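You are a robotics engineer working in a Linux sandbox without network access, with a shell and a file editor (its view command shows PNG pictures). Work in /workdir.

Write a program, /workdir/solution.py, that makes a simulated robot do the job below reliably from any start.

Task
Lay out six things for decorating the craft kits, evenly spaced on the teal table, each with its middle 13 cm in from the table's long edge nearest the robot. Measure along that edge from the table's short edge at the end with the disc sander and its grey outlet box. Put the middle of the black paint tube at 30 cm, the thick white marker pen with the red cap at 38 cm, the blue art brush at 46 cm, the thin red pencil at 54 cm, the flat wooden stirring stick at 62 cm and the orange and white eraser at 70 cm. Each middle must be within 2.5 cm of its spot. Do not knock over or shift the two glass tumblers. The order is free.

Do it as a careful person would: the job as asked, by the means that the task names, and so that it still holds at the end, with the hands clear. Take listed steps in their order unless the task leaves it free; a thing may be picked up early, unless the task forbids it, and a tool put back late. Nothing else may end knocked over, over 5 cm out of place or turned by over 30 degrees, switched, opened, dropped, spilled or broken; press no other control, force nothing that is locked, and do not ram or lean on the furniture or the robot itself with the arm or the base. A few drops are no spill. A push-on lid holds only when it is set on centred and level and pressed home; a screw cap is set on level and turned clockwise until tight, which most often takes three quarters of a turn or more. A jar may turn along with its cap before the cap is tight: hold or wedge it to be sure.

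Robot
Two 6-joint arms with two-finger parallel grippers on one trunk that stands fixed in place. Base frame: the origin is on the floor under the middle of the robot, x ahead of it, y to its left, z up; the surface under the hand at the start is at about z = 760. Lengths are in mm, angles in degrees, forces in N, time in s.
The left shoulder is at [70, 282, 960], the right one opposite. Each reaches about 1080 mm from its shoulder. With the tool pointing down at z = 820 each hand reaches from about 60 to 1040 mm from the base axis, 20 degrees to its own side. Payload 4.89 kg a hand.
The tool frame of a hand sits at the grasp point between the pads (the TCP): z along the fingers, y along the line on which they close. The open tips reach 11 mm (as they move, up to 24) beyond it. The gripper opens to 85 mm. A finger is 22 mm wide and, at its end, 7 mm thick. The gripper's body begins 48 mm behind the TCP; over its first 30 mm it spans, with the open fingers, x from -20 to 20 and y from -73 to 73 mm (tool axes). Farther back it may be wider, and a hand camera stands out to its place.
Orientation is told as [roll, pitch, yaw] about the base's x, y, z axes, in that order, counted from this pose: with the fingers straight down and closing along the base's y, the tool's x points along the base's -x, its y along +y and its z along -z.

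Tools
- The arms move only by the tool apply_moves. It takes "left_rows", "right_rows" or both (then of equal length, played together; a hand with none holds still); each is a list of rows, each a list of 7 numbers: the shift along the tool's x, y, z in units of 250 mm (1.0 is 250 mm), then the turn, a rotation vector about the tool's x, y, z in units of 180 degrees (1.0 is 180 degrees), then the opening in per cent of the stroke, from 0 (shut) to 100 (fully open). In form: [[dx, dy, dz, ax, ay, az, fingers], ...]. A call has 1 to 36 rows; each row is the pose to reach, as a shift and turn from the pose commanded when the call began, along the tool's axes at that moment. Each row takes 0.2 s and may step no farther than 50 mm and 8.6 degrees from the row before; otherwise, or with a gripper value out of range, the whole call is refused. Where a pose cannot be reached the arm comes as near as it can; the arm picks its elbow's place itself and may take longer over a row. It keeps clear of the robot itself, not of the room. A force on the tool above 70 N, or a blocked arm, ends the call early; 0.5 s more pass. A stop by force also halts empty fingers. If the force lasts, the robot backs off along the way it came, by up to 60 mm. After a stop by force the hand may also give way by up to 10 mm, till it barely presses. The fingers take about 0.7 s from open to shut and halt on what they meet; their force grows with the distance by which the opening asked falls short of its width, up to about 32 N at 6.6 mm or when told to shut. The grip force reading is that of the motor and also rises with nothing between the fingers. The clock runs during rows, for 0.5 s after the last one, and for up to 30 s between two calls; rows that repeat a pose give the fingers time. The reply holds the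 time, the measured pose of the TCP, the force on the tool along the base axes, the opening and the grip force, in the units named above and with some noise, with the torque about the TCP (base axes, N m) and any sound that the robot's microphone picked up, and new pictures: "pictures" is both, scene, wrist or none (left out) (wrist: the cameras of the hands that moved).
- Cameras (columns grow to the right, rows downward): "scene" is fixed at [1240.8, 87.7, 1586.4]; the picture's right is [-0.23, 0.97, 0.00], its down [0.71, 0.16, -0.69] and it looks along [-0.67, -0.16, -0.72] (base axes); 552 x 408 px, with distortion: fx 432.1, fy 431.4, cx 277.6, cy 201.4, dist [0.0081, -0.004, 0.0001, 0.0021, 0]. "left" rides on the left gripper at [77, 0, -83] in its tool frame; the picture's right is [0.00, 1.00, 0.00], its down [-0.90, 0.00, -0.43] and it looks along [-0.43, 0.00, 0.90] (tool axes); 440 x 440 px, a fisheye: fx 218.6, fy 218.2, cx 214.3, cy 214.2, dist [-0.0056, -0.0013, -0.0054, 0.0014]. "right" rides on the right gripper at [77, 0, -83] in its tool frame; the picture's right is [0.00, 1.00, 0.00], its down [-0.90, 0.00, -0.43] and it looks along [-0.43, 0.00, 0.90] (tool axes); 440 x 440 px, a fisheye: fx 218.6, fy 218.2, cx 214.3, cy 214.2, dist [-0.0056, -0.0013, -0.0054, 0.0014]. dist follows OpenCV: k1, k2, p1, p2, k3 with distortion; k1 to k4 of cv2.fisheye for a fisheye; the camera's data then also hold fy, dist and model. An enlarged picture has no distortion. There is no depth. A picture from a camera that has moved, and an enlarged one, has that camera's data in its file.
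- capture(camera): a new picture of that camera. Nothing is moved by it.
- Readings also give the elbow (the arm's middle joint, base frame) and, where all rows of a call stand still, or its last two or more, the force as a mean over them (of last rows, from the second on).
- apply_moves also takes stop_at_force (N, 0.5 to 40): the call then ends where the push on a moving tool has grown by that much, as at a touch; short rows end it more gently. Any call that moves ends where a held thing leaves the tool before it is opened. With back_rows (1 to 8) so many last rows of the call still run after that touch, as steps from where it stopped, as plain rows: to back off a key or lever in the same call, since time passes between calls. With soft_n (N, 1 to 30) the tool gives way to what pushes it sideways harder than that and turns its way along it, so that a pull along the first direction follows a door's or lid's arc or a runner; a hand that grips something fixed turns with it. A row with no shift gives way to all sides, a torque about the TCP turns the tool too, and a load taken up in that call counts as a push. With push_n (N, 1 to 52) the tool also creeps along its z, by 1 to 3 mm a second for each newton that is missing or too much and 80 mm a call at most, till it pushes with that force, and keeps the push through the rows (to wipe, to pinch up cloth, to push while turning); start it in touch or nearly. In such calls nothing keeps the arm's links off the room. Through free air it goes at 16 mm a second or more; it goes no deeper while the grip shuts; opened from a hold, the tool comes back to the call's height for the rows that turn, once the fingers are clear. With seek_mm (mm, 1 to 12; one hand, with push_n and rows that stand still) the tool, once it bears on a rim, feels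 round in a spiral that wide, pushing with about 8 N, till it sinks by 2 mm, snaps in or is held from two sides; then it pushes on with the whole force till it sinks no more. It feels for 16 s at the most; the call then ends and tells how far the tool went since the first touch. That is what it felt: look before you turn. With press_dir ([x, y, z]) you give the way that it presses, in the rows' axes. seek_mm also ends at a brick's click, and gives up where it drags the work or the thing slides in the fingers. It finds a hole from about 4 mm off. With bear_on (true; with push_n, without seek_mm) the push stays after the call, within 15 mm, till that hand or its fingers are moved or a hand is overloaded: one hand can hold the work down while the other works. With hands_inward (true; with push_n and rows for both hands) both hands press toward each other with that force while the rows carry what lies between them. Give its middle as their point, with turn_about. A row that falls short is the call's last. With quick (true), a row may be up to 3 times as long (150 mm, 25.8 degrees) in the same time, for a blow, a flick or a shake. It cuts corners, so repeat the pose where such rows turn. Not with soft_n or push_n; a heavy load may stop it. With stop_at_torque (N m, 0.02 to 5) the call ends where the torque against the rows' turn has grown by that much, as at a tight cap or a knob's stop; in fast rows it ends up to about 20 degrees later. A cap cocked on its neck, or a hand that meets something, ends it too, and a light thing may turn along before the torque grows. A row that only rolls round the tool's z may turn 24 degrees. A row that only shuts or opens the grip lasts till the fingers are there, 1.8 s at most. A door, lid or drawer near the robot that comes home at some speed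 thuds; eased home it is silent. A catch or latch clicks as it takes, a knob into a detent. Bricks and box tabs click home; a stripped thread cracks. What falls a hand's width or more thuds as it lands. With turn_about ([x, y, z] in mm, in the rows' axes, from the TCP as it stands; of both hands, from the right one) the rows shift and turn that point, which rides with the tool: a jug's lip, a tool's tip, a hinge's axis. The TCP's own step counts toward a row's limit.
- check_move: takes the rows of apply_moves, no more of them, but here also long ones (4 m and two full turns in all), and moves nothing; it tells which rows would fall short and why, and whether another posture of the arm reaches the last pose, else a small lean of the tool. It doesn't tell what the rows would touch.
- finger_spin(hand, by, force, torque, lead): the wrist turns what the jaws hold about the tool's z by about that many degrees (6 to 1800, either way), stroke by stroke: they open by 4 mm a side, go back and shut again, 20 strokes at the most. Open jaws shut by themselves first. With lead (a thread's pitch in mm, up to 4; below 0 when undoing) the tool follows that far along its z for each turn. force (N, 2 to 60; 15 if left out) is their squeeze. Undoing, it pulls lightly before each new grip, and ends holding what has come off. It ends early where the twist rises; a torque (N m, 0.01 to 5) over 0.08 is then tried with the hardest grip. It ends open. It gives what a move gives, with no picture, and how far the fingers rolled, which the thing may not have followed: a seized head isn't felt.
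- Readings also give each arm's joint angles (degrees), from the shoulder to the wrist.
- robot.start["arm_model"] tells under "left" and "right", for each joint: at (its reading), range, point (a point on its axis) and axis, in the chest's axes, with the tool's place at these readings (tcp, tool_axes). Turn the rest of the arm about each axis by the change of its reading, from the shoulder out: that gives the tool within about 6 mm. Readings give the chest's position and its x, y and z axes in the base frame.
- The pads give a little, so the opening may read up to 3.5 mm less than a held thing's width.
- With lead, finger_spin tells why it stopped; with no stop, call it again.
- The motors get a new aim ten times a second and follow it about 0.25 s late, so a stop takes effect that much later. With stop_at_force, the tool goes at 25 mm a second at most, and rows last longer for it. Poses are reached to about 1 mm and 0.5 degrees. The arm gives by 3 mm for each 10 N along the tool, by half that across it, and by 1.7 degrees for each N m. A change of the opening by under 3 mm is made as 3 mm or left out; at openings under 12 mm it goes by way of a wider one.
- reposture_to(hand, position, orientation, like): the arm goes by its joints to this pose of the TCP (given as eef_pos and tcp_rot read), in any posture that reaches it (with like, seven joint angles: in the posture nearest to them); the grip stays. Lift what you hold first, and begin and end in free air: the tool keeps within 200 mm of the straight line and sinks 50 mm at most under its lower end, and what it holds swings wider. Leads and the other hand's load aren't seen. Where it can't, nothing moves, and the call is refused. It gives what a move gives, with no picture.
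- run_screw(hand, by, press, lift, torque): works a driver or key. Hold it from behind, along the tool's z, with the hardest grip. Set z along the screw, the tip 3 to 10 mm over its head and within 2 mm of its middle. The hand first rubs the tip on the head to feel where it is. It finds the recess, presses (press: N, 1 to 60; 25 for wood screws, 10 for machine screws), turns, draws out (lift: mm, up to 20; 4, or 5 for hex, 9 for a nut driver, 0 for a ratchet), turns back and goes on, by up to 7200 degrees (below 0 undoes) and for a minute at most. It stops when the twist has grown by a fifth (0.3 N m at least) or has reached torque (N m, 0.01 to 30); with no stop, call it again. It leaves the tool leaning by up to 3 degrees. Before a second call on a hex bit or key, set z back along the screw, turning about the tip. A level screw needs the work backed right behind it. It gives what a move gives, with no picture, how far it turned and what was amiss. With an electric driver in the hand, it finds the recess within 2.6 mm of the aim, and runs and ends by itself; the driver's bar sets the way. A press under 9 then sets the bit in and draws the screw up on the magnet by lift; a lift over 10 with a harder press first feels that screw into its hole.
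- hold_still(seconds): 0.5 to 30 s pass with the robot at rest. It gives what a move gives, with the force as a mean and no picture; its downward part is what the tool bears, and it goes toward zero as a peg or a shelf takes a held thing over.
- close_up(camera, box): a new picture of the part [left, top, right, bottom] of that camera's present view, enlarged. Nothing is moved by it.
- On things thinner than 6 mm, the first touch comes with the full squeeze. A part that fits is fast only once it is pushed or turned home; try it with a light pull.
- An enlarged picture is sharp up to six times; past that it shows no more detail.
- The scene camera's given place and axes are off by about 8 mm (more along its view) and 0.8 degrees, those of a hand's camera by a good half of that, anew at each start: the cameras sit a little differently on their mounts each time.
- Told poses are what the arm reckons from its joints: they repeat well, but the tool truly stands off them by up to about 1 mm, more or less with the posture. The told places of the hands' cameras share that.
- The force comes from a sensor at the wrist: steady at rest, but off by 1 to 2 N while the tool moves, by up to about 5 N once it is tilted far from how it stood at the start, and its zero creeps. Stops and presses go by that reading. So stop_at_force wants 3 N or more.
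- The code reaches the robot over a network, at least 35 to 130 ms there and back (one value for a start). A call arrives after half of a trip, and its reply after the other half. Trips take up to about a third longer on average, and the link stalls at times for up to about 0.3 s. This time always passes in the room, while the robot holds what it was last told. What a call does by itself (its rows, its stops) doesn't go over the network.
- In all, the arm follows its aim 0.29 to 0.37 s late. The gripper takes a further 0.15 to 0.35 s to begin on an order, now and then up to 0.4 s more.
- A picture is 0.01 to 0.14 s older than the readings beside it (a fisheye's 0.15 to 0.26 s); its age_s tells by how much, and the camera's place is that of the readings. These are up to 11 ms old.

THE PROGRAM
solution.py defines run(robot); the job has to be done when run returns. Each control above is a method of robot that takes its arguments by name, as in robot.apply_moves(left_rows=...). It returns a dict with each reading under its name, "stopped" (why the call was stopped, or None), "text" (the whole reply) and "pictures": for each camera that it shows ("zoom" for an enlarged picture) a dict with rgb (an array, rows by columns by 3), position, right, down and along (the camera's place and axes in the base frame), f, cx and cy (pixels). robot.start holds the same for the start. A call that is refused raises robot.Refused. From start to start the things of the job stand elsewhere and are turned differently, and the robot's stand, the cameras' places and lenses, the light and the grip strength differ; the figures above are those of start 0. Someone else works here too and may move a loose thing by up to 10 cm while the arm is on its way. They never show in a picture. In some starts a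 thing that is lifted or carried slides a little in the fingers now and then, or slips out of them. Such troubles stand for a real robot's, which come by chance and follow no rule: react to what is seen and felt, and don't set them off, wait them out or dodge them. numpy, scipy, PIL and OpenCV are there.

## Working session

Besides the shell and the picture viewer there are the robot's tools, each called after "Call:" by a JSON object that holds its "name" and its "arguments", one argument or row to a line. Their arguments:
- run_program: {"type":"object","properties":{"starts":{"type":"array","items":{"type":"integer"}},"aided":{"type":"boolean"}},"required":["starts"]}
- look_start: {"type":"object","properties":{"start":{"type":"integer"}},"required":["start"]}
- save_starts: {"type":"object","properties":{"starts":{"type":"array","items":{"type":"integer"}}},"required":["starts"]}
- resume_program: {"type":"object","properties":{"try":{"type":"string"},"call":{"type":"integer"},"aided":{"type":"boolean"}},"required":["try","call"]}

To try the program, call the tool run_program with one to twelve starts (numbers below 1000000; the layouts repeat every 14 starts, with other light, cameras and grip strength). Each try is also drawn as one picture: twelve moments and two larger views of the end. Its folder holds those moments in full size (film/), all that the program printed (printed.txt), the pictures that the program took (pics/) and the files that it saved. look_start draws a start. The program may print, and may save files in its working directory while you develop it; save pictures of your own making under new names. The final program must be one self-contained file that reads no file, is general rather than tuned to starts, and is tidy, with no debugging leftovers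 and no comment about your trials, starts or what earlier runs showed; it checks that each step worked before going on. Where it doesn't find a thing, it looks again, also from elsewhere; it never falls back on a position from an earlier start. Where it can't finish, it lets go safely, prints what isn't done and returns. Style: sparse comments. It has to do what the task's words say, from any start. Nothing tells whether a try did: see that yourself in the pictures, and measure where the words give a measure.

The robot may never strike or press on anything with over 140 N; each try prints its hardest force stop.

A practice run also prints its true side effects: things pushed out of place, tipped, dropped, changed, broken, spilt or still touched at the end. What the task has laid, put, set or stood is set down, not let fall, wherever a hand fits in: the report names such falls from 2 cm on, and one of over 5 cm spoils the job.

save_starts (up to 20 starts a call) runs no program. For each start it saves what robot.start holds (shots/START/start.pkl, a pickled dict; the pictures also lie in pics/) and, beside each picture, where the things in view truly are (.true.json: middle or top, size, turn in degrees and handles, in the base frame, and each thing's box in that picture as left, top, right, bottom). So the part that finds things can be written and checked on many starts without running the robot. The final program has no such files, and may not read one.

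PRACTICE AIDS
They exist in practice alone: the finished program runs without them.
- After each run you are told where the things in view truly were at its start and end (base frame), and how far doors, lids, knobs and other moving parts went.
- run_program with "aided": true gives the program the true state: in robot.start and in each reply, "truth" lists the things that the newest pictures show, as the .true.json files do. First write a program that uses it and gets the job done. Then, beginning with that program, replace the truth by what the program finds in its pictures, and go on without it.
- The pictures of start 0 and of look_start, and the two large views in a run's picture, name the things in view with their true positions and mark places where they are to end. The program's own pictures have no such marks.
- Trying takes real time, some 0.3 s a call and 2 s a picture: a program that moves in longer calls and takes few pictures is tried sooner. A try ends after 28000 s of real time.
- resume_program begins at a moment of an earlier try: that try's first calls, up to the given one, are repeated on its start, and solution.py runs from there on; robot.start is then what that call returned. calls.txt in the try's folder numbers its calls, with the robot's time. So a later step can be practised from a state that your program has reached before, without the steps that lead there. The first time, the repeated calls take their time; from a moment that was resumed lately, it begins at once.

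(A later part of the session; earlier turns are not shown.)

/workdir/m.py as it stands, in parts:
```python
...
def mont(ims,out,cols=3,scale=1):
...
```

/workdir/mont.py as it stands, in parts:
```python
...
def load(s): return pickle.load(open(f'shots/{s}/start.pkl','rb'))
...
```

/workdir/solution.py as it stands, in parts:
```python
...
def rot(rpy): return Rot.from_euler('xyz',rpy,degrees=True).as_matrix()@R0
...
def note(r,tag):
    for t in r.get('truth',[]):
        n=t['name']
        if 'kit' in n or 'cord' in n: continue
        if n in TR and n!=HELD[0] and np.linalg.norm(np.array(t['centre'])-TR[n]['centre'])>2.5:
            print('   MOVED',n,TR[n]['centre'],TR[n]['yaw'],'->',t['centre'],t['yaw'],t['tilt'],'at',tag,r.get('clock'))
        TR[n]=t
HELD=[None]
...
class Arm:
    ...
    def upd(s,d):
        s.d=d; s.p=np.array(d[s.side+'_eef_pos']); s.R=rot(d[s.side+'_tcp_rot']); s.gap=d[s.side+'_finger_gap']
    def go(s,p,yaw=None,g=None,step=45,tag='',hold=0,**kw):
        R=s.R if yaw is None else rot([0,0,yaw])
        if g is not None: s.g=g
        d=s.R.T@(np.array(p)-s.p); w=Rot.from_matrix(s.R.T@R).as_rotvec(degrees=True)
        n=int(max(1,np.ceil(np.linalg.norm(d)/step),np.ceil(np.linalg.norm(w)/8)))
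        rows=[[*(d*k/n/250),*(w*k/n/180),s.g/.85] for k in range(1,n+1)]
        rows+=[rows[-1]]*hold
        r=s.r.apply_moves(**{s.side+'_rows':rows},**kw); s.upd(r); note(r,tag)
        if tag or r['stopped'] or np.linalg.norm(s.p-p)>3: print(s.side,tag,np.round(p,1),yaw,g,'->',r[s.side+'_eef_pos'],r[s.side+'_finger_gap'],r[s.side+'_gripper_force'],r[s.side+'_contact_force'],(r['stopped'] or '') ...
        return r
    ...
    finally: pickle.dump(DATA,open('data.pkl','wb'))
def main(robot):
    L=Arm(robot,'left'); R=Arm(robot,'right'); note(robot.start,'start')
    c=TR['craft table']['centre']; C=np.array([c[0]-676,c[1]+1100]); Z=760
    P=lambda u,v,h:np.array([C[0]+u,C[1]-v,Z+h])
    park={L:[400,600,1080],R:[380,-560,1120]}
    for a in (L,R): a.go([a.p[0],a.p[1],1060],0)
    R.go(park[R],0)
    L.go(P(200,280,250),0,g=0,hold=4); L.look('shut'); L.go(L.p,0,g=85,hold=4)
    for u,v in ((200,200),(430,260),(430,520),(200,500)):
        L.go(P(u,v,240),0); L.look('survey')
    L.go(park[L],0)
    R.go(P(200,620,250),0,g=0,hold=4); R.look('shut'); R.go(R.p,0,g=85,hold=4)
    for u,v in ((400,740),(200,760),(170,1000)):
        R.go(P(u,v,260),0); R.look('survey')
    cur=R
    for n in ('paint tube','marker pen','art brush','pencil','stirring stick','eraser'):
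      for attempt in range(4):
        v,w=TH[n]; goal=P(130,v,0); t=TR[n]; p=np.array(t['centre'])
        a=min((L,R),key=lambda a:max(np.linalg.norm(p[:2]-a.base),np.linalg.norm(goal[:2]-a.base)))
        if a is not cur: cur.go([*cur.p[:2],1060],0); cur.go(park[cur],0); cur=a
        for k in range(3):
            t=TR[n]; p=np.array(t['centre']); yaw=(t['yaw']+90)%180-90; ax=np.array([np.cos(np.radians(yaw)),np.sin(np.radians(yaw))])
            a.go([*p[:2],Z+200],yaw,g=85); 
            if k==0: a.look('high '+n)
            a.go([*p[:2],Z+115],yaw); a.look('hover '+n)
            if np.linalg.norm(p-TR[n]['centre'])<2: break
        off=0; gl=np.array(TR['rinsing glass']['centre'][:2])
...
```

Call:
{"name": "run_program", "arguments": {
  "starts": [0,4,7],
  "aided": true
}}

```text
start 0: the program crashed; ended at 5 s after 3 calls; force stops 0; side effects: none; picture: runs/004_start0/film.png
truly, at the start (base frame, mm): paint tube middle [429.0, -290.0, 775.0], turned 160.0 degrees; craft table middle [1016.0, -500.0, 739.0], turned 90.0 degrees; marker pen middle [645.0, 202.0, 769.0], turned -180.0 degrees; art brush middle [537.0, 89.0, 765.0], turned 180.0 degrees; pencil middle [586.0, -25.0, 764.0], turned 180.0 degrees; stirring stick middle [772.0, -57.0, 761.0], turned 180.0 degrees; eraser middle [375.0, -129.0, 766.0], turned -180.0 degrees; tumbler middle [470.0, -610.0, 806.0], turned -113.0 degrees; rinsing glass middle [771.0, 333.0, 806.0], turned 64.0 degrees; disc sander plug middle [532.0, 450.0, 845.0], turned 90.0 degrees; craft kit in cellophane middle [635.0, -231.0, 765.0], turned 66.0 degrees; disc sander cord middle [693.0, 422.0, 768.0]; craft kit in cellophane middle [654.0, -358.0, 768.0], turned 68.0 degrees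; craft kit in cellophane middle [791.0, -277.0, 771.0], turned 66.0 degrees
truly, at the end (base frame, mm): paint tube middle [429.0, -290.0, 775.0], turned 160.0 degrees; craft table middle [1016.0, -500.0, 739.0], turned 90.0 degrees; marker pen middle [645.0, 202.0, 769.0], turned -180.0 degrees; art brush middle [537.0, 89.0, 765.0], turned 180.0 degrees; pencil middle [586.0, -25.0, 764.0], turned 180.0 degrees; stirring stick middle [772.0, -57.0, 761.0], turned 180.0 degrees; eraser middle [375.0, -129.0, 766.0], turned -180.0 degrees; tumbler middle [470.0, -610.0, 806.0], turned -113.0 degrees; rinsing glass middle [771.0, 333.0, 806.0], turned 64.0 degrees; disc sander plug middle [532.0, 450.0, 845.0], turned 90.0 degrees; disc sander cord middle [693.0, 422.0, 768.0]; paper gift bag middle [561.0, -664.0, 874.0]; paper gift bag middle [658.0, -657.0, 874.0]; paper gift bag middle [584.0, -798.0, 874.0]; paper gift bag middle [658.0, -790.0, 874.0]; paper gift bag middle [737.0, -659.0, 874.0]
Traceback (most recent call last):
  File "solution.py", line 36, in run
    try: main(robot)
         ~~~~^^^^^^^
  File "solution.py", line 44, in main
    R.go(park[R],0)
    ~~~~^^^^^^^^^^^
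  File "solution.py", line 27, in go
    r=s.r.apply_moves(**{s.side+'_rows':rows},**kw); s.upd(r); note(r,tag)
                                                               ~~~~^^^^^^^
  File "solution.py", line 11, in note
    print('   MOVED',n,TR[n]['centre'],TR[n]['yaw'],'->',t['centre'],t['yaw'],t['tilt'],'at',tag,r.get('clock'))
                                       ~~~~~^^^^^^^
KeyError: 'yaw'

start 4: the program crashed; ended at 32 s after 23 calls; force stops 0; side effects: none; picture: runs/004_start4/film.png
truly, at the start (base frame, mm): paint tube middle [529.0, -290.0, 775.0], turned 160.0 degrees; craft table middle [1116.0, -500.0, 739.0], turned 90.0 degrees; marker pen middle [817.0, 183.0, 769.0], turned -180.0 degrees; art brush middle [689.0, 99.0, 765.0], turned 180.0 degrees; pencil middle [693.0, -8.0, 764.0], turned 180.0 degrees; stirring stick middle [876.0, -43.0, 761.0], turned 180.0 degrees; eraser middle [478.0, -191.0, 766.0], turned -180.0 degrees; tumbler middle [495.0, -553.0, 806.0], turned -79.0 degrees; rinsing glass middle [780.0, 271.0, 806.0], turned 23.0 degrees; disc sander plug middle [632.0, 450.0, 845.0], turned 90.0 degrees; craft kit in cellophane middle [735.0, -231.0, 765.0], turned 66.0 degrees; craft kit in cellophane middle [754.0, -358.0, 768.0], turned 68.0 degrees; disc sander cord middle [793.0, 422.0, 768.0]; craft kit in cellophane middle [891.0, -277.0, 771.0], turned 66.0 degrees; craft kit in cellophane middle [877.0, -420.0, 773.0], turned 75.0 degrees; paper gift bag middle [661.0, -664.0, 874.0]
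truly, at the end (base frame, mm): paint tube middle [529.0, -290.0, 775.0], turned 160.0 degrees; craft table middle [1116.0, -500.0, 739.0], turned 90.0 degrees; marker pen middle [817.0, 183.0, 769.0], turned -180.0 degrees; art brush middle [689.0, 99.0, 765.0], turned 180.0 degrees; pencil middle [693.0, -8.0, 764.0], turned 180.0 degrees; stirring stick middle [876.0, -43.0, 761.0], turned 180.0 degrees; eraser middle [478.0, -191.0, 766.0], turned -180.0 degrees; tumbler middle [495.0, -553.0, 806.0], turned -79.0 degrees; rinsing glass middle [780.0, 271.0, 806.0], turned 23.0 degrees; craft kit in cellophane middle [754.0, -358.0, 768.0], turned 68.0 degrees; paper gift bag middle [661.0, -664.0, 874.0]; craft kit in cellophane middle [735.0, -231.0, 765.0], turned 66.0 degrees; paper gift bag middle [758.0, -657.0, 874.0]; disc sander plug middle [632.0, 450.0, 845.0], turned 90.0 degrees; paper gift bag middle [837.0, -659.0, 874.0]; craft kit in cellophane middle [877.0, -420.0, 773.0], turned 75.0 degrees
Traceback (most recent call last):
  File "solution.py", line 36, in run
    try: main(robot)
         ~~~~^^^^^^^
  File "solution.py", line 51, in main
    R.go(P(u,v,260),0); R.look('survey')
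    ~~~~^^^^^^^^^^^^^^
  File "solution.py", line 27, in go
    r=s.r.apply_moves(**{s.side+'_rows':rows},**kw); s.upd(r); note(r,tag)
                                                               ~~~~^^^^^^^
  File "solution.py", line 11, in note
    print('   MOVED',n,TR[n]['centre'],TR[n]['yaw'],'->',t['centre'],t['yaw'],t['tilt'],'at',tag,r.get('clock'))
                                       ~~~~~^^^^^^^
KeyError: 'yaw'

start 7: the program crashed; ended at 33 s after 23 calls; force stops 0; side effects: none; picture: runs/004_start7/film.png
truly, at the start (base frame, mm): paint tube middle [529.0, -340.0, 775.0], turned 160.0 degrees; craft table middle [1116.0, -550.0, 739.0], turned 90.0 degrees; marker pen middle [798.0, 121.0, 769.0], turned -180.0 degrees; art brush middle [863.0, 90.0, 765.0], turned 180.0 degrees; pencil middle [873.0, 50.0, 764.0], turned 180.0 degrees; stirring stick middle [841.0, -94.0, 761.0], turned 180.0 degrees; eraser middle [501.0, -125.0, 766.0], turned -180.0 degrees; tumbler middle [485.0, -474.0, 806.0], turned -56.0 degrees; rinsing glass middle [873.0, 274.0, 806.0], turned 142.0 degrees; disc sander plug middle [632.0, 400.0, 845.0], turned 90.0 degrees; craft kit in cellophane middle [735.0, -281.0, 765.0], turned 66.0 degrees; craft kit in cellophane middle [754.0, -408.0, 768.0], turned 68.0 degrees; disc sander cord middle [793.0, 372.0, 768.0]; craft kit in cellophane middle [891.0, -327.0, 771.0], turned 66.0 degrees
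truly, at the end (base frame, mm): paint tube middle [529.0, -340.0, 775.0], turned 160.0 degrees; craft table middle [1116.0, -550.0, 739.0], turned 90.0 degrees; marker pen middle [798.0, 121.0, 769.0], turned -180.0 degrees; art brush middle [863.0, 90.0, 765.0], turned 180.0 degrees; pencil middle [873.0, 50.0, 764.0], turned 180.0 degrees; stirring stick middle [841.0, -94.0, 761.0], turned 180.0 degrees; eraser middle [501.0, -125.0, 766.0], turned -180.0 degrees; tumbler middle [485.0, -474.0, 806.0], turned -56.0 degrees; rinsing glass middle [873.0, 274.0, 806.0], turned 142.0 degrees; craft kit in cellophane middle [754.0, -408.0, 768.0], turned 68.0 degrees; paper gift bag middle [661.0, -714.0, 874.0]; craft kit in cellophane middle [735.0, -281.0, 765.0], turned 66.0 degrees; paper gift bag middle [758.0, -707.0, 874.0]; paper gift bag middle [837.0, -709.0, 874.0]; craft kit in cellophane middle [877.0, -470.0, 773.0], turned 75.0 degrees; disc sander plug middle [632.0, 400.0, 845.0], turned 90.0 degrees
truly, parts that move: kitchen scale tare button slides from 0 (shut) to 2 (open) mm: -0 at the start, -0 to -0 on the way, -0 at the end
left  [ 870.   30. 1000.] 0 None -> [868.6, 74.6, 999.8] 85.3 0.0 [0.1, 0.1, 0.2]  14.8 []
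Traceback (most recent call last):
  File "solution.py", line 36, in run
    try: main(robot)
         ~~~~^^^^^^^
  File "solution.py", line 51, in main
    R.go(P(u,v,260),0); R.look('survey')
    ~~~~^^^^^^^^^^^^^^
  File "solution.py", line 27, in go
    r=s.r.apply_moves(**{s.side+'_rows':rows},**kw); s.upd(r); note(r,tag)
                                                               ~~~~^^^^^^^
  File "solution.py", line 11, in note
    print('   MOVED',n,TR[n]['centre'],TR[n]['yaw'],'->',t['centre'],t['yaw'],t['tilt'],'at',tag,r.get('clock'))
                                       ~~~~~^^^^^^^
KeyError: 'yaw'
```

```bash
cd /workdir; python3 - <<'E'
s=open('solution.py').read()
s=s.replace("if 'kit' in n or 'cord' in n: continue","if 'kit' in n or 'cord' in n or 'bag' in n or 'yaw' not in t: continue")
s=s.replace("""        R=s.R if yaw is None else rot([0,0,yaw])
""","""        R=s.R if yaw is None else rot([0,0,yaw])
        p=np.array(p,float); reach=np.hypot(np.sqrt(815**2-(p[2]+242-960)**2)+100,133)-3; dd=np.linalg.norm(p[:2]-s.base)
        if dd>reach: p[:2]=s.base+(p[:2]-s.base)*reach/dd
""")
open('solution.py','w').write(s)
E
```

```text
(no output)
```

Call:
{"name": "run_program", "arguments": {
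  "starts": [0,4,7],
  "aided": true
}}

```text
start 0: the program ran to its end; ended at 237 s after 192 calls; force stops 0; side effects: none; picture: runs/005_start0/film.png
truly, at the start (base frame, mm): paint tube middle [429.0, -290.0, 775.0], turned 160.0 degrees; craft table middle [1016.0, -500.0, 739.0], turned 90.0 degrees; marker pen middle [645.0, 202.0, 769.0], turned -180.0 degrees; art brush middle [537.0, 89.0, 765.0], turned 180.0 degrees; pencil middle [586.0, -25.0, 764.0], turned 180.0 degrees; stirring stick middle [772.0, -57.0, 761.0], turned 180.0 degrees; eraser middle [375.0, -129.0, 766.0], turned -180.0 degrees; tumbler middle [470.0, -610.0, 806.0], turned -113.0 degrees; rinsing glass middle [771.0, 333.0, 806.0], turned 64.0 degrees; disc sander plug middle [532.0, 450.0, 845.0], turned 90.0 degrees; craft kit in cellophane middle [635.0, -231.0, 765.0], turned 66.0 degrees; disc sander cord middle [693.0, 422.0, 768.0]; craft kit in cellophane middle [654.0, -358.0, 768.0], turned 68.0 degrees; craft kit in cellophane middle [791.0, -277.0, 771.0], turned 66.0 degrees
truly, at the end (base frame, mm): paint tube middle [471.0, 300.0, 775.0], turned -180.0 degrees; craft table middle [1016.0, -500.0, 739.0], turned 90.0 degrees; marker pen middle [470.0, 221.0, 769.0], turned -180.0 degrees; art brush middle [471.0, 139.0, 765.0], turned 180.0 degrees; pencil middle [471.0, 60.0, 764.0], turned 180.0 degrees; stirring stick middle [772.0, -56.0, 761.0], turned 180.0 degrees; eraser middle [470.0, -100.0, 766.0], turned -180.0 degrees; tumbler middle [470.0, -610.0, 806.0], turned -113.0 degrees; rinsing glass middle [771.0, 333.0, 806.0], turned 64.0 degrees; disc sander plug middle [532.0, 450.0, 845.0], turned 90.0 degrees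; craft kit in cellophane middle [635.0, -231.0, 765.0], turned 66.0 degrees; craft kit in cellophane middle [654.0, -358.0, 768.0], turned 68.0 degrees
truly, parts that move: sander switch turns from 8 (shut) to -8 (open) degrees: 8 at the start, 8 to 8 on the way, 8 at the end; sanding disc turns from 0 (shut) to 360 (open) degrees: 0 at the start, 0 to 0 on the way, 0 at the end
 5.6]  174.7 []
right lift [772.  -57.  820.5] 0.0 None -> [771.8, -58.0, 815.9] 0.0 25.3 [0.3, 0.0, -0.4] stopped in row 3 (right hand): the held thing left the tool; the commanded pose is now the measured one 175.7 []
    held [772.0, -56.0, 761.0] 180.0 0
    carried [772.0, -56.0, 761.0] 180.0 0
right open [771.8 -58.  815.9] None 12 -> [772.0, -58.1, 816.0] 12.0 0.1 [0.3, -0.1, -0.9]  177.8 []
   RESULT stirring stick [302. -36.] 180.0 0 off 0
right touch stirring stick [772.  -56.  779.6] 0.0 None -> [771.0, -55.7, 783.5] 28.4 0.3 [0.5, -0.1, 0.7] stopped in row 10 (right hand): the force on the tool changed by as much as was asked; the commanded pose now lies on the row's line, as far along as  189.1 []
right grip [772.  -56.  782.9] 0.0 0 -> [772.2, -55.9, 785.6] 0.0 21.8 [0.3, 0.3, 4.6]  190.7 []
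right lift [772.  -56.  820.6] 0.0 None -> [772.3, -55.8, 815.0] 0.0 25.6 [0.6, -0.2, -0.4] stopped in row 3 (right hand): the held thing left the tool; the commanded pose is now the measured one 191.9 []
    held [772.0, -56.0, 761.0] 180.0 0
    carried [772.0, -56.0, 761.0] 180.0 0
right open [772.3 -55.8 815. ] None 12 -> [772.2, -55.8, 815.0] 12.0 0.0 [0.7, 0.1, -0.6]  193.8 []
   RESULT stirring stick [302. -36.] 180.0 0 off 0
right touch eraser [ 375.  -129.   779.3] 0.0 None -> [375.4, -128.7, 783.4] 31.6 0.0 [0.3, 0.1, 0.0] stopped in row 10 (right hand): the force on the tool changed by as much as was asked; the commanded pose now lies on the row's line, as far along as  208.6 []
right grip [ 375. -129.  785.] 0.0 0 -> [375.2, -128.8, 784.3] 22.0 31.3 [0.5, 0.0, -0.5]  210.2 []
right lift [ 375.  -129.   819.3] 0.0 None -> [374.8, -129.1, 819.9] 22.0 32.0 [0.4, 0.3, -0.8]  211.4 []
    held [375.0, -129.0, 801.0] 180.0 0
right carry [ 470.  -100.   819.3] 0 None -> [470.3, -100.6, 819.2] 22.0 31.5 [0.7, 0.1, -1.0]  212.9 []
    carried [470.0, -101.0, 801.0] -180.0 0
right set [ 470.  -100.   780.3] 0 None -> [469.9, -100.1, 784.4] 22.0 30.7 [0.8, 0.2, -0.3] stopped in row 10 (right hand): the force on the tool changed by as much as was asked; the commanded pose now lies on the row's line, as far along as  215.7 []
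right open [ 469.9 -100.1  784.4] None 34.0 -> [469.9, -100.1, 784.4] 34.0 0.1 [0.4, 0.2, -0.5]  217.5 []
   RESULT eraser [0. 0.] -180.0 0 off 0
left  [ 400.  600. 1080.] 0 None -> [400.8, 601.9, 1076.7] 85.2 0.0 [-0.7, -1.2, -0.3]  233.9 []
right  [510. -60. 950.] 0 None -> [510.0, -61.1, 946.7] 85.2 0.1 [0.5, -0.2, -0.5]  237.3 []

start 4: the program ran to its end; ended at 259 s after 203 calls; force stops 0; side effects: none; picture: runs/005_start4/film.png
truly, at the start (base frame, mm): paint tube middle [529.0, -290.0, 775.0], turned 160.0 degrees; craft table middle [1116.0, -500.0, 739.0], turned 90.0 degrees; marker pen middle [817.0, 183.0, 769.0], turned -180.0 degrees; art brush middle [689.0, 99.0, 765.0], turned 180.0 degrees; pencil middle [693.0, -8.0, 764.0], turned 180.0 degrees; stirring stick middle [876.0, -43.0, 761.0], turned 180.0 degrees; eraser middle [478.0, -191.0, 766.0], turned -180.0 degrees; tumbler middle [495.0, -553.0, 806.0], turned -79.0 degrees; rinsing glass middle [780.0, 271.0, 806.0], turned 23.0 degrees; disc sander plug middle [632.0, 450.0, 845.0], turned 90.0 degrees; craft kit in cellophane middle [735.0, -231.0, 765.0], turned 66.0 degrees; craft kit in cellophane middle [754.0, -358.0, 768.0], turned 68.0 degrees; disc sander cord middle [793.0, 422.0, 768.0]; craft kit in cellophane middle [891.0, -277.0, 771.0], turned 66.0 degrees; craft kit in cellophane middle [877.0, -420.0, 773.0], turned 75.0 degrees; paper gift bag middle [661.0, -664.0, 874.0]
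truly, at the end (base frame, mm): paint tube middle [571.0, 300.0, 775.0], turned 180.0 degrees; craft table middle [1116.0, -500.0, 739.0], turned 90.0 degrees; marker pen middle [571.0, 221.0, 769.0], turned -180.0 degrees; art brush middle [570.0, 140.0, 765.0], turned -180.0 degrees; pencil middle [570.0, 60.0, 764.0], turned -180.0 degrees; stirring stick middle [876.0, -42.0, 761.0], turned -180.0 degrees; eraser middle [570.0, -100.0, 766.0], turned -180.0 degrees; tumbler middle [495.0, -553.0, 806.0], turned -79.0 degrees; rinsing glass middle [780.0, 271.0, 806.0], turned 23.0 degrees; craft kit in cellophane middle [735.0, -231.0, 765.0], turned 66.0 degrees; disc sander plug middle [632.0, 450.0, 845.0], turned 90.0 degrees; craft kit in cellophane middle [754.0, -358.0, 768.0], turned 68.0 degrees
truly, parts that move: sanding disc turns from 0 (shut) to 360 (open) degrees: 0 at the start, 0 to 0 on the way, 0 at the end; kitchen scale tare button slides from 0 (shut) to 2 (open) mm: -0 at the start, -0 to -0 on the way, -0 at the end
p [876.  -42.  783.1] 0.0 0 -> [876.4, -41.5, 785.8] 0.0 19.9 [-0.5, -1.1, 5.6]  192.6 []
right lift [876.  -42.  820.8] 0.0 None -> [876.1, -42.3, 817.3] 0.0 23.9 [0.5, -0.4, -0.5] stopped in row 3 (right hand): the held thing left the tool; the commanded pose is now the measured one 193.8 []
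    held [876.0, -42.0, 761.0] -180.0 0
    carried [876.0, -42.0, 761.0] -180.0 0
right open [876.1 -42.3 817.3] None 12 -> [876.0, -42.1, 817.1] 12.0 0.0 [0.0, -0.4, 0.1]  195.8 []
   RESULT stirring stick [306. -22.] -180.0 0 off 0
right touch stirring stick [876.  -42.  779.6] 0.0 None -> [875.8, -42.0, 783.9] 28.1 0.0 [-0.2, -0.8, 0.8] stopped in row 10 (right hand): the force on the tool changed by as much as was asked; the commanded pose now lies on the row's line, as far along as  208.4 []
right grip [876.  -42.  783.3] 0.0 0 -> [876.7, -42.1, 785.8] 0.0 20.3 [-1.3, -0.7, 5.2]  210.1 []
right lift [876.  -42.  820.8] 0.0 None -> [875.6, -41.9, 812.2] 0.0 22.6 [0.4, -1.3, -0.8] stopped in row 3 (right hand): the held thing left the tool; the commanded pose is now the measured one 211.2 []
    held [876.0, -42.0, 761.0] -180.0 0
    carried [876.0, -42.0, 761.0] -180.0 0
right open [875.6 -41.9 812.2] None 12 -> [875.6, -41.8, 812.5] 12.0 0.0 [0.1, -0.8, -0.2]  213.2 []
   RESULT stirring stick [306. -22.] -180.0 0 off 0
right  [ 478. -191.  960.] 0.0 85 -> [478.7, -193.4, 962.0] 85.2 0.0 [-0.1, -0.4, 0.0]  220.9 []
right touch eraser [ 478.  -191.   779.3] 0.0 None -> [478.4, -191.2, 783.3] 32.4 0.0 [0.4, -0.3, 0.2] stopped in row 10 (right hand): the force on the tool changed by as much as was asked; the commanded pose now lies on the row's line, as far along as  227.2 []
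right grip [ 478.  -191.   784.9] 0.0 0 -> [477.3, -191.0, 784.2] 22.1 29.7 [-0.2, -0.6, -0.4]  229.0 []
right lift [ 478.  -191.   819.2] 0.0 None -> [478.4, -191.1, 820.1] 22.1 29.7 [-0.2, -0.6, -1.1]  230.3 []
    held [478.0, -191.0, 802.0] 180.0 1
right carry [ 570.  -100.   819.2] 0 None -> [570.0, -99.1, 819.5] 22.1 30.2 [0.0, -0.6, -0.7]  232.1 []
    carried [570.0, -99.0, 801.0] -180.0 0
right set [ 570.  -100.   780.2] 0 None -> [570.1, -100.1, 784.1] 22.1 29.8 [-0.5, -1.1, 0.7] stopped in row 10 (right hand): the force on the tool changed by as much as was asked; the commanded pose now lies on the row's line, as far along as  234.9 []
right open [ 570.1 -100.1  784.1] None 34.1 -> [570.1, -100.1, 784.1] 34.1 0.1 [-0.9, -1.0, 0.4]  236.7 []
   RESULT eraser [0. 0.] -180.0 0 off 0

start 7: the program ran to its end; ended at 285 s after 210 calls; force stops 0; side effects: none; picture: runs/005_start7/film.png
truly, at the start (base frame, mm): paint tube middle [529.0, -340.0, 775.0], turned 160.0 degrees; craft table middle [1116.0, -550.0, 739.0], turned 90.0 degrees; marker pen middle [798.0, 121.0, 769.0], turned -180.0 degrees; art brush middle [863.0, 90.0, 765.0], turned 180.0 degrees; pencil middle [873.0, 50.0, 764.0], turned 180.0 degrees; stirring stick middle [841.0, -94.0, 761.0], turned 180.0 degrees; eraser middle [501.0, -125.0, 766.0], turned -180.0 degrees; tumbler middle [485.0, -474.0, 806.0], turned -56.0 degrees; rinsing glass middle [873.0, 274.0, 806.0], turned 142.0 degrees; disc sander plug middle [632.0, 400.0, 845.0], turned 90.0 degrees; craft kit in cellophane middle [735.0, -281.0, 765.0], turned 66.0 degrees; craft kit in cellophane middle [754.0, -408.0, 768.0], turned 68.0 degrees; disc sander cord middle [793.0, 372.0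, 768.0]; craft kit in cellophane middle [891.0, -327.0, 771.0], turned 66.0 degrees
truly, at the end (base frame, mm): paint tube middle [572.0, 251.0, 775.0], turned -179.0 degrees; craft table middle [1116.0, -550.0, 739.0], turned 90.0 degrees; marker pen middle [570.0, 171.0, 769.0], turned -180.0 degrees; art brush middle [570.0, 90.0, 764.0], turned -178.0 degrees; pencil middle [571.0, 11.0, 764.0], turned -180.0 degrees; stirring stick middle [841.0, -92.0, 761.0], turned -180.0 degrees; eraser middle [571.0, -150.0, 766.0], turned -180.0 degrees; tumbler middle [485.0, -474.0, 806.0], turned -56.0 degrees; rinsing glass middle [873.0, 274.0, 806.0], turned 142.0 degrees; craft kit in cellophane middle [735.0, -281.0, 765.0], turned 66.0 degrees; disc sander plug middle [632.0, 400.0, 845.0], turned 90.0 degrees; craft kit in cellophane middle [754.0, -408.0, 768.0], turned 68.0 degrees
truly, parts that move: kitchen scale tare button slides from 0 (shut) to 2 (open) mm: -0 at the start, -0 to -0 on the way, -0 at the end; sander switch turns from 8 (shut) to -8 (open) degrees: 8 at the start, 8 to 8 on the way, 8 at the end; sanding disc turns from 0 (shut) to 360 (open) degrees: 0 at the start, 0 to 0 on the way, 0 at the end
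as  216.4 []
right grip [841.  -93.  783.9] 0.0 0 -> [840.7, -92.3, 786.5] 0.0 19.0 [0.1, 0.1, 5.7]  218.1 []
right lift [841.  -93.  821.5] 0.0 None -> [840.4, -93.2, 816.6] 0.0 23.8 [-0.3, 0.0, -0.2] stopped in row 3 (right hand): the held thing left the tool; the commanded pose is now the measured one 219.2 []
    held [841.0, -93.0, 761.0] -180.0 0
    carried [841.0, -93.0, 761.0] -180.0 0
right open [840.4 -93.2 816.6] None 12 -> [840.5, -93.1, 816.2] 11.9 0.1 [-0.1, 0.3, -0.4]  221.6 []
   RESULT stirring stick [271. -23.] -180.0 0 off 0
right touch stirring stick [841.  -93.  779.6] 0.0 None -> [841.3, -92.8, 784.4] 27.7 0.0 [0.0, 0.1, 1.0] stopped in row 10 (right hand): the force on the tool changed by as much as was asked; the commanded pose now lies on the row's line, as far along as  233.4 []
right grip [841.  -93.  783.8] 0.0 0 -> [841.4, -93.2, 786.6] 0.0 19.2 [-0.5, 0.5, 4.7]  235.1 []
right lift [841.  -93.  821.6] 0.0 None -> [840.7, -92.9, 814.2] 0.0 23.6 [-0.1, 0.1, -0.7] stopped in row 3 (right hand): the held thing left the tool; the commanded pose is now the measured one 236.2 []
    held [841.0, -92.0, 761.0] -180.0 0
    carried [841.0, -92.0, 761.0] -180.0 0
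right open [840.7 -92.9 814.2] None 12 -> [840.9, -93.2, 813.8] 11.9 0.1 [0.2, -0.1, -0.4]  238.4 []
   RESULT stirring stick [271. -22.] -180.0 0 off 0
right touch eraser [ 501.  -125.   779.3] 0.0 None -> [501.2, -125.4, 784.0] 32.4 0.0 [0.3, 0.1, 1.0] stopped in row 10 (right hand): the force on the tool changed by as much as was asked; the commanded pose now lies on the row's line, as far along as  252.6 []
right grip [ 501.  -125.   785.6] 0.0 0 -> [500.4, -124.7, 785.0] 22.0 28.3 [0.1, 0.0, 0.4]  254.3 []
right lift [ 501. -125.  820.] 0.0 None -> [501.0, -125.3, 820.8] 22.0 0.3 [0.4, 0.3, -0.4]  255.7 []
    held [501.0, -125.0, 802.0] -180.0 0
right carry [ 570. -150.  820.] 0 None -> [570.5, -149.7, 819.7] 22.0 28.3 [-0.3, 0.3, -0.5]  257.1 []
    carried [571.0, -150.0, 800.0] -180.0 0
right set [ 570. -150.  781.] 0 None -> [570.2, -149.9, 785.0] 22.0 28.8 [0.0, 0.1, 0.3] stopped in row 10 (right hand): the force on the tool changed by as much as was asked; the commanded pose now lies on the row's line, as far along as  260.1 []
right open [ 570.2 -149.9  785. ] None 34.0 -> [570.1, -149.9, 785.0] 33.8 0.0 [-0.1, 0.3, 0.2]  262.1 []
   RESULT eraser [1. 0.] -180.0 0 off 0
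left  [ 400.  600. 1080.] 0 None -> [402.3, 601.4, 1077.9] 85.3 0.0 [0.1, -0.1, 0.0]  280.9 []
```

```bash
cd /workdir; grep -E 'grip|lift|MOVED|held|carried|set|touch' runs/005_start7/printed.txt | cut -c1-150 | head -40; grep MOVED runs/005*/printed.txt; cat > dv.py <<'E'
import pickle,cv2,sys,numpy as np
def data(run):
    D=pickle.load(open(f'runs/{run}/data.pkl','rb'))
    for d in D: d['pic']['rgb']=cv2.imdecode(d['pic'].pop('png'),1)
    return D
if __name__=='__main__':
    from m import mont
    D=data(sys.argv[1]); sel=[d for d in D if any(k in d['tag'] for k in sys.argv[2:])][:12]
    ims=[]
    for d in sel:
        im=d['pic']['rgb'].copy(); cv2.putText(im,d['tag'],(5,430),0,.6,(255,255,0),1); ims.append(im)
    mont(ims,'v/a.png',4)
E
python3 dv.py 005_start7 hover held
```

```text
right touch paint tube [ 529. -340.  776.] -20.0 None -> [529.2, -339.9, 780.9] 53.3 0.0 [0.8, 0.4, 1.5] stopped in row 10 (right hand): the force on 
right grip [ 529.  -340.   784.5] -20.0 18 -> [527.6, -340.1, 784.1] 34.6 28.7 [0.2, 0.1, 0.4]  41.7 []
right lift [ 529.  -340.   819.1] -20.0 None -> [529.6, -340.5, 819.1] 34.6 29.0 [0.1, 0.0, -1.6]  43.0 []
    held [531.0, -341.0, 811.0] 161.0 0
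    carried [572.0, 251.0, 810.0] -179.0 1
right set [570.  250.  780.1] 0 None -> [570.4, 250.7, 784.4] 34.6 28.5 [-0.2, -0.2, 0.9] stopped in row 10 (right hand): the force on the tool change
left touch marker pen [798.  121.  779.5] 0.0 None -> [798.1, 121.1, 783.8] 29.9 0.1 [-0.1, 0.0, 1.2] stopped in row 10 (left hand): the force on the 
left grip [798.  121.  785.3] 0.0 0 -> [798.0, 121.0, 784.9] 16.9 28.5 [-0.4, 0.1, 0.4]  77.7 []
left lift [798.  121.  819.9] 0.0 None -> [798.0, 120.7, 820.3] 16.9 28.5 [0.2, -0.1, -0.2]  79.1 []
    held [798.0, 122.0, 805.0] 180.0 4
    carried [569.0, 171.0, 805.0] -180.0 4
left set [570.  170.  780.9] 0 None -> [570.2, 170.2, 784.5] 16.9 29.0 [0.2, 0.3, 1.4] stopped in row 10 (left hand): the force on the tool changed by
   MOVED art brush [863.0, 90.0, 765.0] 180.0 -> [880.0, 154.0, 764.0] 171.0 72 at  96.8
left touch art brush [863.  90. 780.] 0.0 None -> [863.2, 90.3, 784.6] 19.4 0.1 [0.3, 0.1, 1.8] stopped in row 10 (left hand): the force on the tool c
left grip [863.   90.  785.5] 0.0 0 -> [863.3, 90.1, 785.6] 0.0 24.1 [0.2, -0.1, 0.6]  101.5 []
left lift [863.   90.  820.6] 0.0 None -> [862.9, 89.3, 820.4] 0.0 23.1 [0.2, 0.2, -0.3]  102.9 []
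    held [880.0, 154.0, 764.0] 171.0 72
    carried [880.0, 154.0, 764.0] 171.0 72
left set [570.   90.  781.6] 0 None -> [569.9, 90.3, 784.2] 0.0 23.1 [0.4, 0.2, 1.0] stopped in row 10 (left hand): the force on the tool changed by a
left touch art brush [909.6 149.3 780. ] -9.0 None -> [909.7, 149.7, 784.5] 19.4 0.0 [0.2, 0.1, 0.7] stopped in row 10 (left hand): the force on the t
left grip [909.6 149.3 785.4] -9.0 0 -> [909.7, 149.6, 785.6] 7.2 28.9 [-0.1, 0.2, 0.6]  125.7 []
left lift [909.6 149.3 820.6] -9.0 None -> [908.9, 148.9, 820.5] 7.2 28.4 [0.0, -0.1, -0.6]  127.0 []
    held [880.0, 155.0, 799.0] 172.0 71
    carried [571.0, 90.0, 799.0] -178.0 72
left set [600.   90.  781.6] 0 None -> [600.0, 89.0, 785.1] 7.2 28.7 [0.0, -0.1, 1.0] stopped in row 10 (left hand): the force on the tool changed by 
left touch pencil [873.   50.  780.1] 0.0 None -> [872.8, 50.5, 784.5] 18.0 0.0 [0.1, 0.3, 1.1] stopped in row 10 (left hand): the force on the tool c
left grip [873.   50.  785.4] 0.0 0 -> [872.6, 49.3, 785.6] 7.6 28.8 [0.0, 0.0, 0.3]  150.3 []
left lift [873.   50.  820.6] 0.0 None -> [873.4, 50.3, 819.8] 7.6 28.6 [0.3, -0.1, -0.1]  151.6 []
    held [873.0, 50.0, 799.0] -180.0 0
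    carried [570.0, 10.0, 799.0] 180.0 1
left set [570.   10.  781.6] 0 None -> [570.6, 10.6, 784.3] 7.2 28.5 [-0.3, 0.0, 1.0] stopped in row 10 (left hand): the force on the tool changed by 
right touch stirring stick [841.  -94.  779.6] 0.0 None -> [840.9, -94.2, 784.6] 28.4 0.6 [-0.3, 0.0, 1.4] stopped in row 10 (right hand): the force o
right grip [841. -94. 784.] 0.0 0 -> [841.2, -94.0, 786.6] 0.0 18.9 [-0.7, 0.4, 4.9]  183.3 []
right lift [841.  -94.  821.6] 0.0 None -> [841.0, -94.1, 813.7] 0.0 21.1 [-0.2, 0.3, -0.7] stopped in row 3 (right hand): the held thing left the too
    held [841.0, -94.0, 761.0] 180.0 0
    carried [841.0, -94.0, 761.0] 180.0 0
right touch stirring stick [841.  -94.  779.6] 0.0 None -> [841.0, -93.9, 784.5] 28.1 0.0 [-0.6, 0.2, 1.1] stopped in row 10 (right hand): the force o
right grip [841.  -94.  783.9] 0.0 0 -> [841.1, -93.5, 786.5] 0.0 19.6 [-0.1, 0.8, 5.9]  201.2 []
right lift [841.  -94.  821.5] 0.0 None -> [841.2, -94.1, 813.4] 0.0 22.5 [-0.4, 0.5, -0.5] stopped in row 3 (right hand): the held thing left the too
    held [841.0, -93.0, 761.0] -180.0 0
runs/005_start4/printed.txt:   MOVED marker pen [817.0, 183.0, 769.0] -180.0 -> [901.0, 169.0, 769.0] -178.0 0 at  67.1
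runs/005_start7/printed.txt:   MOVED art brush [863.0, 90.0, 765.0] 180.0 -> [880.0, 154.0, 764.0] 171.0 72 at  96.8
```

View /workdir/v/a.png

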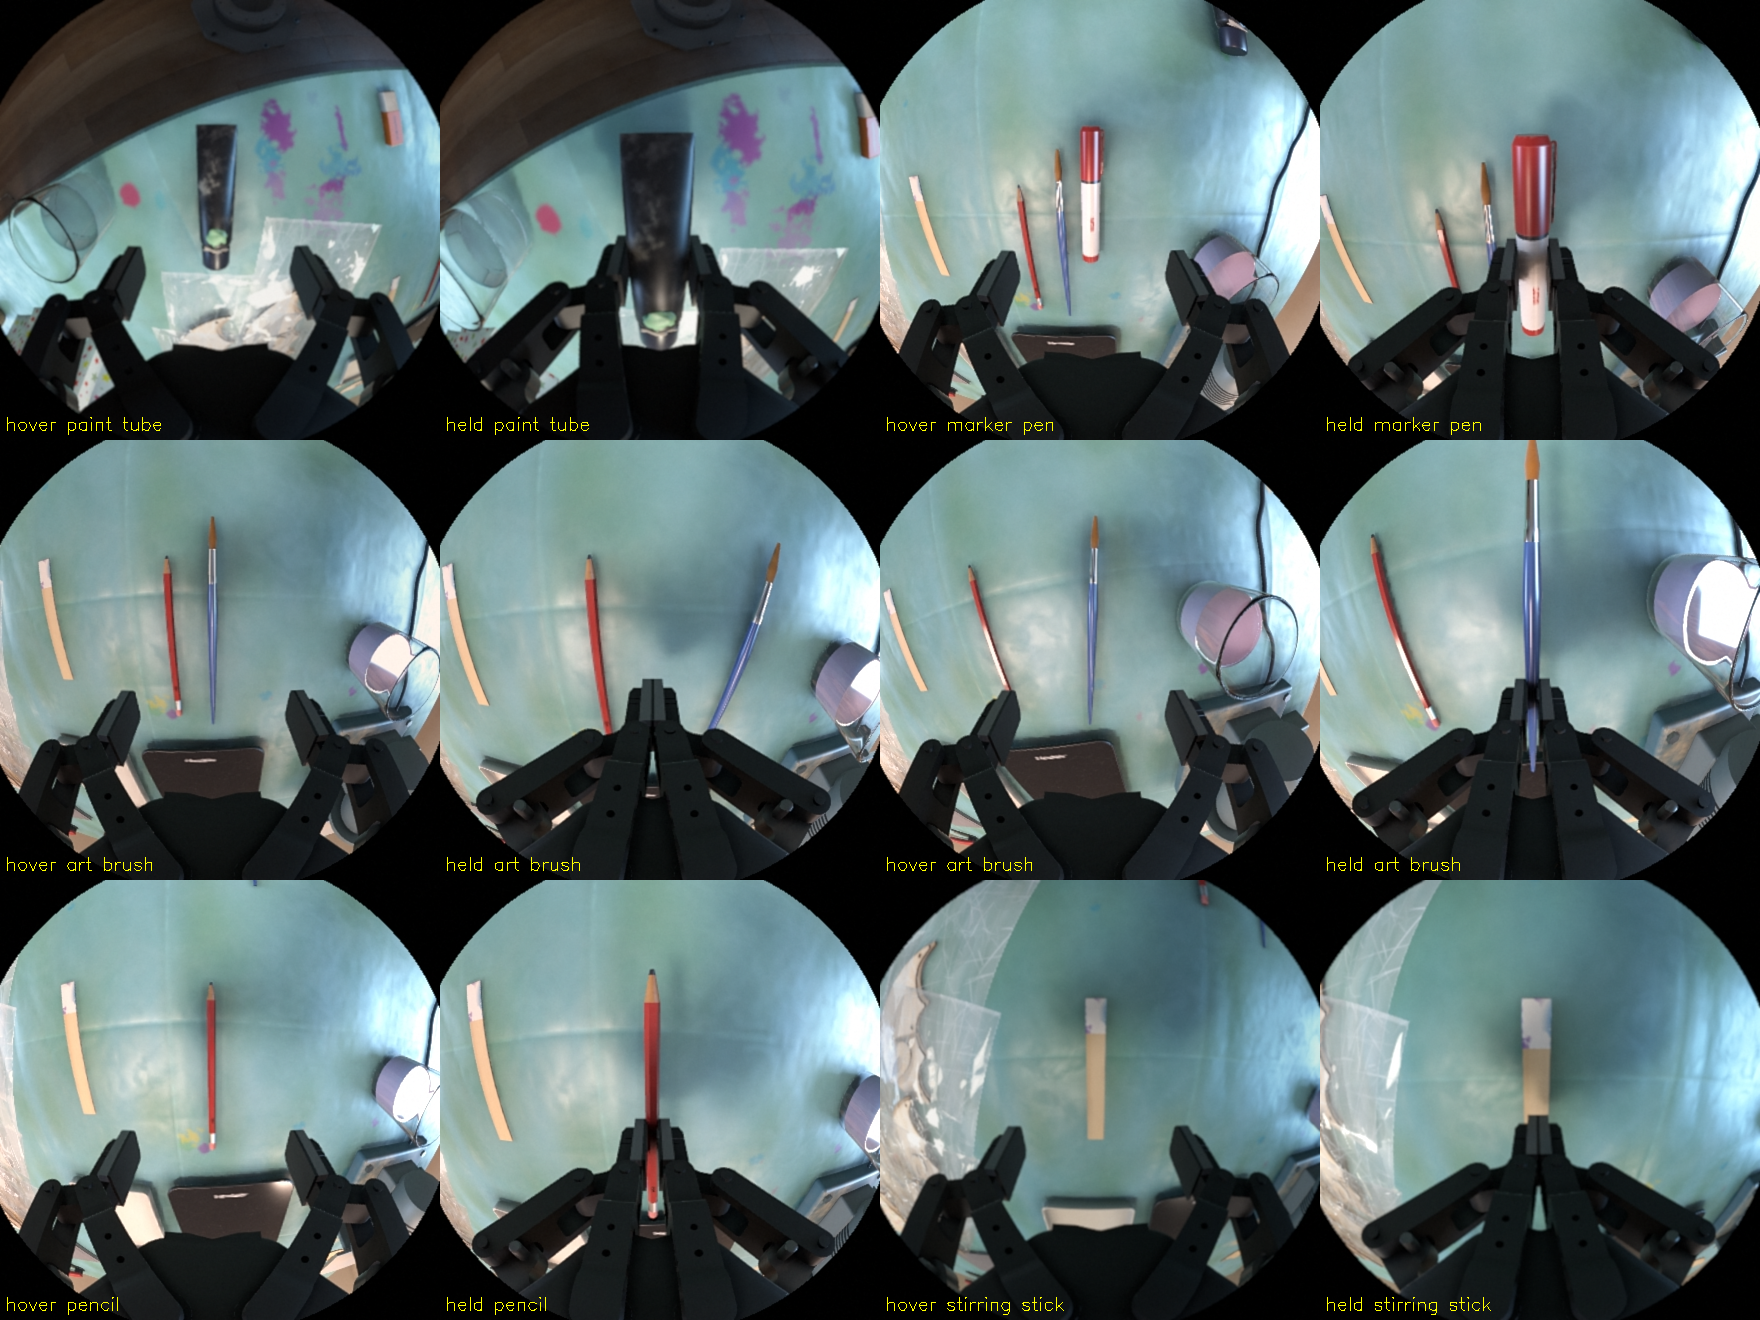

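```bash
cd /workdir; cp solution.py aided1.py; python3 - <<'E'
s=open('aided1.py').read()
s=s[:s.index('def main(robot):')]+'''
def main(robot):
    L=Arm(robot,'left'); a=Arm(robot,'right'); note(robot.start,'start'); Z=760
    L.go([400,600,1080],0); n='stirring stick'; HELD[0]=n
    a.go([*TR[n]['centre'][:2],Z+60],0,g=28)
    for press,g in ((0,16),(1,16),(1,14),(1,12),(2.5,16),(2.5,14),(2.5,12),(2.5,0),(5,14),(5,0)):
        q=TR[n]['centre'][:2]
        a.go([*q,Z+32],0,g=26,hold=2)
        a.go([*q,Z+18],0,step=4,stop_at_force=4); z=a.p[2]
        r=a.go([*a.p[:2],z-press],0); f0=r['right_contact_force'][2]; z1=a.p[2]
        r=robot.apply_moves(right_rows=[[0,0,0,0,0,0,g/.85]]*4); a.upd(r); a.g=g
        s=f"TEST press {press} g {g} touch {z} pressed {z1} {f0} shut z {a.p[2]} gap {a.gap} gf {r['right_gripper_force']} f {r['right_contact_force']}"
        r=a.go([*q,Z+40],0,step=6); 
        print(s,'| up',a.gap,r['right_gripper_force'],TR[n]['centre'],TR[n]['tilt'],bool(r['stopped']))
        if a.gap>14:
            r=a.go(a.p,0,g=0,hold=4); print('TEST   then shut',a.gap,r['right_gripper_force'],TR[n]['centre'],TR[n]['tilt'],bool(r['stopped']))
            a.go([*q,Z+18],0,step=4,stop_at_force=4)
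        a.go(a.p,0,g=28,hold=3)
'''
s=s.replace("if tag or r['stopped'] or np.linalg.norm(s.p-p)>3:","if tag:")
open('solution.py','w').write(s)
E
```

```text
(no output)
```

Call:
{"name": "run_program", "arguments": {
  "starts": [0],
  "aided": true
}}

```text
start 0: the program ran to its end; ended at 104 s after 68 calls; force stops 0; side effects: none; picture: runs/006_start0/film.png
truly, at the start (base frame, mm): paint tube middle [429.0, -290.0, 775.0], turned 160.0 degrees; craft table middle [1016.0, -500.0, 739.0], turned 90.0 degrees; marker pen middle [645.0, 202.0, 769.0], turned -180.0 degrees; art brush middle [537.0, 89.0, 765.0], turned 180.0 degrees; pencil middle [586.0, -25.0, 764.0], turned 180.0 degrees; stirring stick middle [772.0, -57.0, 761.0], turned 180.0 degrees; eraser middle [375.0, -129.0, 766.0], turned -180.0 degrees; tumbler middle [470.0, -610.0, 806.0], turned -113.0 degrees; rinsing glass middle [771.0, 333.0, 806.0], turned 64.0 degrees; disc sander plug middle [532.0, 450.0, 845.0], turned 90.0 degrees; craft kit in cellophane middle [635.0, -231.0, 765.0], turned 66.0 degrees; disc sander cord middle [693.0, 422.0, 768.0]; craft kit in cellophane middle [654.0, -358.0, 768.0], turned 68.0 degrees; craft kit in cellophane middle [791.0, -277.0, 771.0], turned 66.0 degrees
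truly, at the end (base frame, mm): paint tube middle [429.0, -290.0, 775.0], turned 160.0 degrees; craft table middle [1016.0, -500.0, 739.0], turned 90.0 degrees; marker pen middle [645.0, 202.0, 769.0], turned -180.0 degrees; art brush middle [537.0, 89.0, 765.0], turned 180.0 degrees; pencil middle [586.0, -25.0, 764.0], turned 180.0 degrees; stirring stick middle [769.0, -56.0, 761.0], turned 180.0 degrees; eraser middle [375.0, -129.0, 766.0], turned -180.0 degrees; tumbler middle [470.0, -610.0, 806.0], turned -113.0 degrees; rinsing glass middle [771.0, 333.0, 806.0], turned 64.0 degrees; craft kit in cellophane middle [635.0, -231.0, 765.0], turned 66.0 degrees; craft kit in cellophane middle [791.0, -277.0, 771.0], turned 66.0 degrees; weighing tray middle [1040.0, -55.0, 770.0], turned -180.0 degrees; disc sander plug middle [532.0, 450.0, 845.0], turned 90.0 degrees; kitchen scale middle [1020.0, 130.0, 769.0], turned 94.0 degrees; craft kit in cellophane middle [654.0, -358.0, 768.0], turned 68.0 degrees; craft kit in cellophane middle [777.0, -420.0, 773.0], turned 75.0 degrees
TEST press 0 g 16 touch 783.8 pressed 783.8 2.3 shut z 785.1 gap 16.0 gf 1.1 f [-0.3, -0.6, 5.0] | up 16.0 0.0 [772.0, -57.0, 761.0] 0 False
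TEST   then shut 0.0 25.4 [772.0, -57.0, 761.0] 0 False
TEST press 1 g 16 touch 783.8 pressed 783.8 2.5 shut z 785.4 gap 15.2 gf 0.5 f [-0.4, 0.1, 6.0] | up 14.8 0.1 [772.0, -58.0, 761.0] 0 False
TEST   then shut 0.0 25.8 [772.0, -58.0, 761.0] 0 False
TEST press 1 g 14 touch 783.6 pressed 783.6 2.5 shut z 785.6 gap 12.8 gf 0.6 f [-0.6, -0.1, 6.3] | up 12.4 0.1 [772.0, -58.0, 761.0] 0 False
TEST press 1 g 12 touch 783.6 pressed 783.6 3.1 shut z 785.7 gap 10.8 gf 0.4 f [0.1, 0.0, 5.9] | up 10.8 0.0 [771.0, -58.0, 761.0] 0 False
TEST press 2.5 g 16 touch 783.7 pressed 783.9 6.6 shut z 785.4 gap 15.2 gf 1.0 f [-1.2, -0.6, 9.7] | up 14.8 0.0 [771.0, -58.0, 761.0] 0 False
TEST   then shut 0.0 25.7 [771.0, -58.0, 761.0] 0 False
TEST press 2.5 g 14 touch 783.8 pressed 783.7 3.8 shut z 785.5 gap 13.6 gf 1.4 f [-0.9, -0.5, 7.6] | up 13.2 0.0 [771.0, -55.0, 761.0] 0 False
TEST press 2.5 g 12 touch 783.7 pressed 783.7 3.9 shut z 786.1 gap 10.8 gf 1.7 f [-0.5, -0.3, 8.5] | up 10.4 0.0 [770.0, -55.0, 761.0] 0 False
TEST press 2.5 g 0 touch 783.8 pressed 783.7 6.5 shut z 785.4 gap 0.0 gf 22.4 f [0.0, 0.3, 8.9] | up 0.0 25.7 [770.0, -56.0, 761.0] 0 True
TEST press 5 g 14 touch 783.8 pressed 783.7 9.4 shut z 785.3 gap 14.0 gf 1.8 f [-1.6, -1.1, 12.1] | up 13.6 0.1 [769.0, -56.0, 761.0] 0 False
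TEST press 5 g 0 touch 783.9 pressed 783.8 9.8 shut z 785.3 gap 0.0 gf 22.0 f [-0.6, -0.2, 11.9] | up 0.0 26.0 [769.0, -56.0, 761.0] 0 True
```

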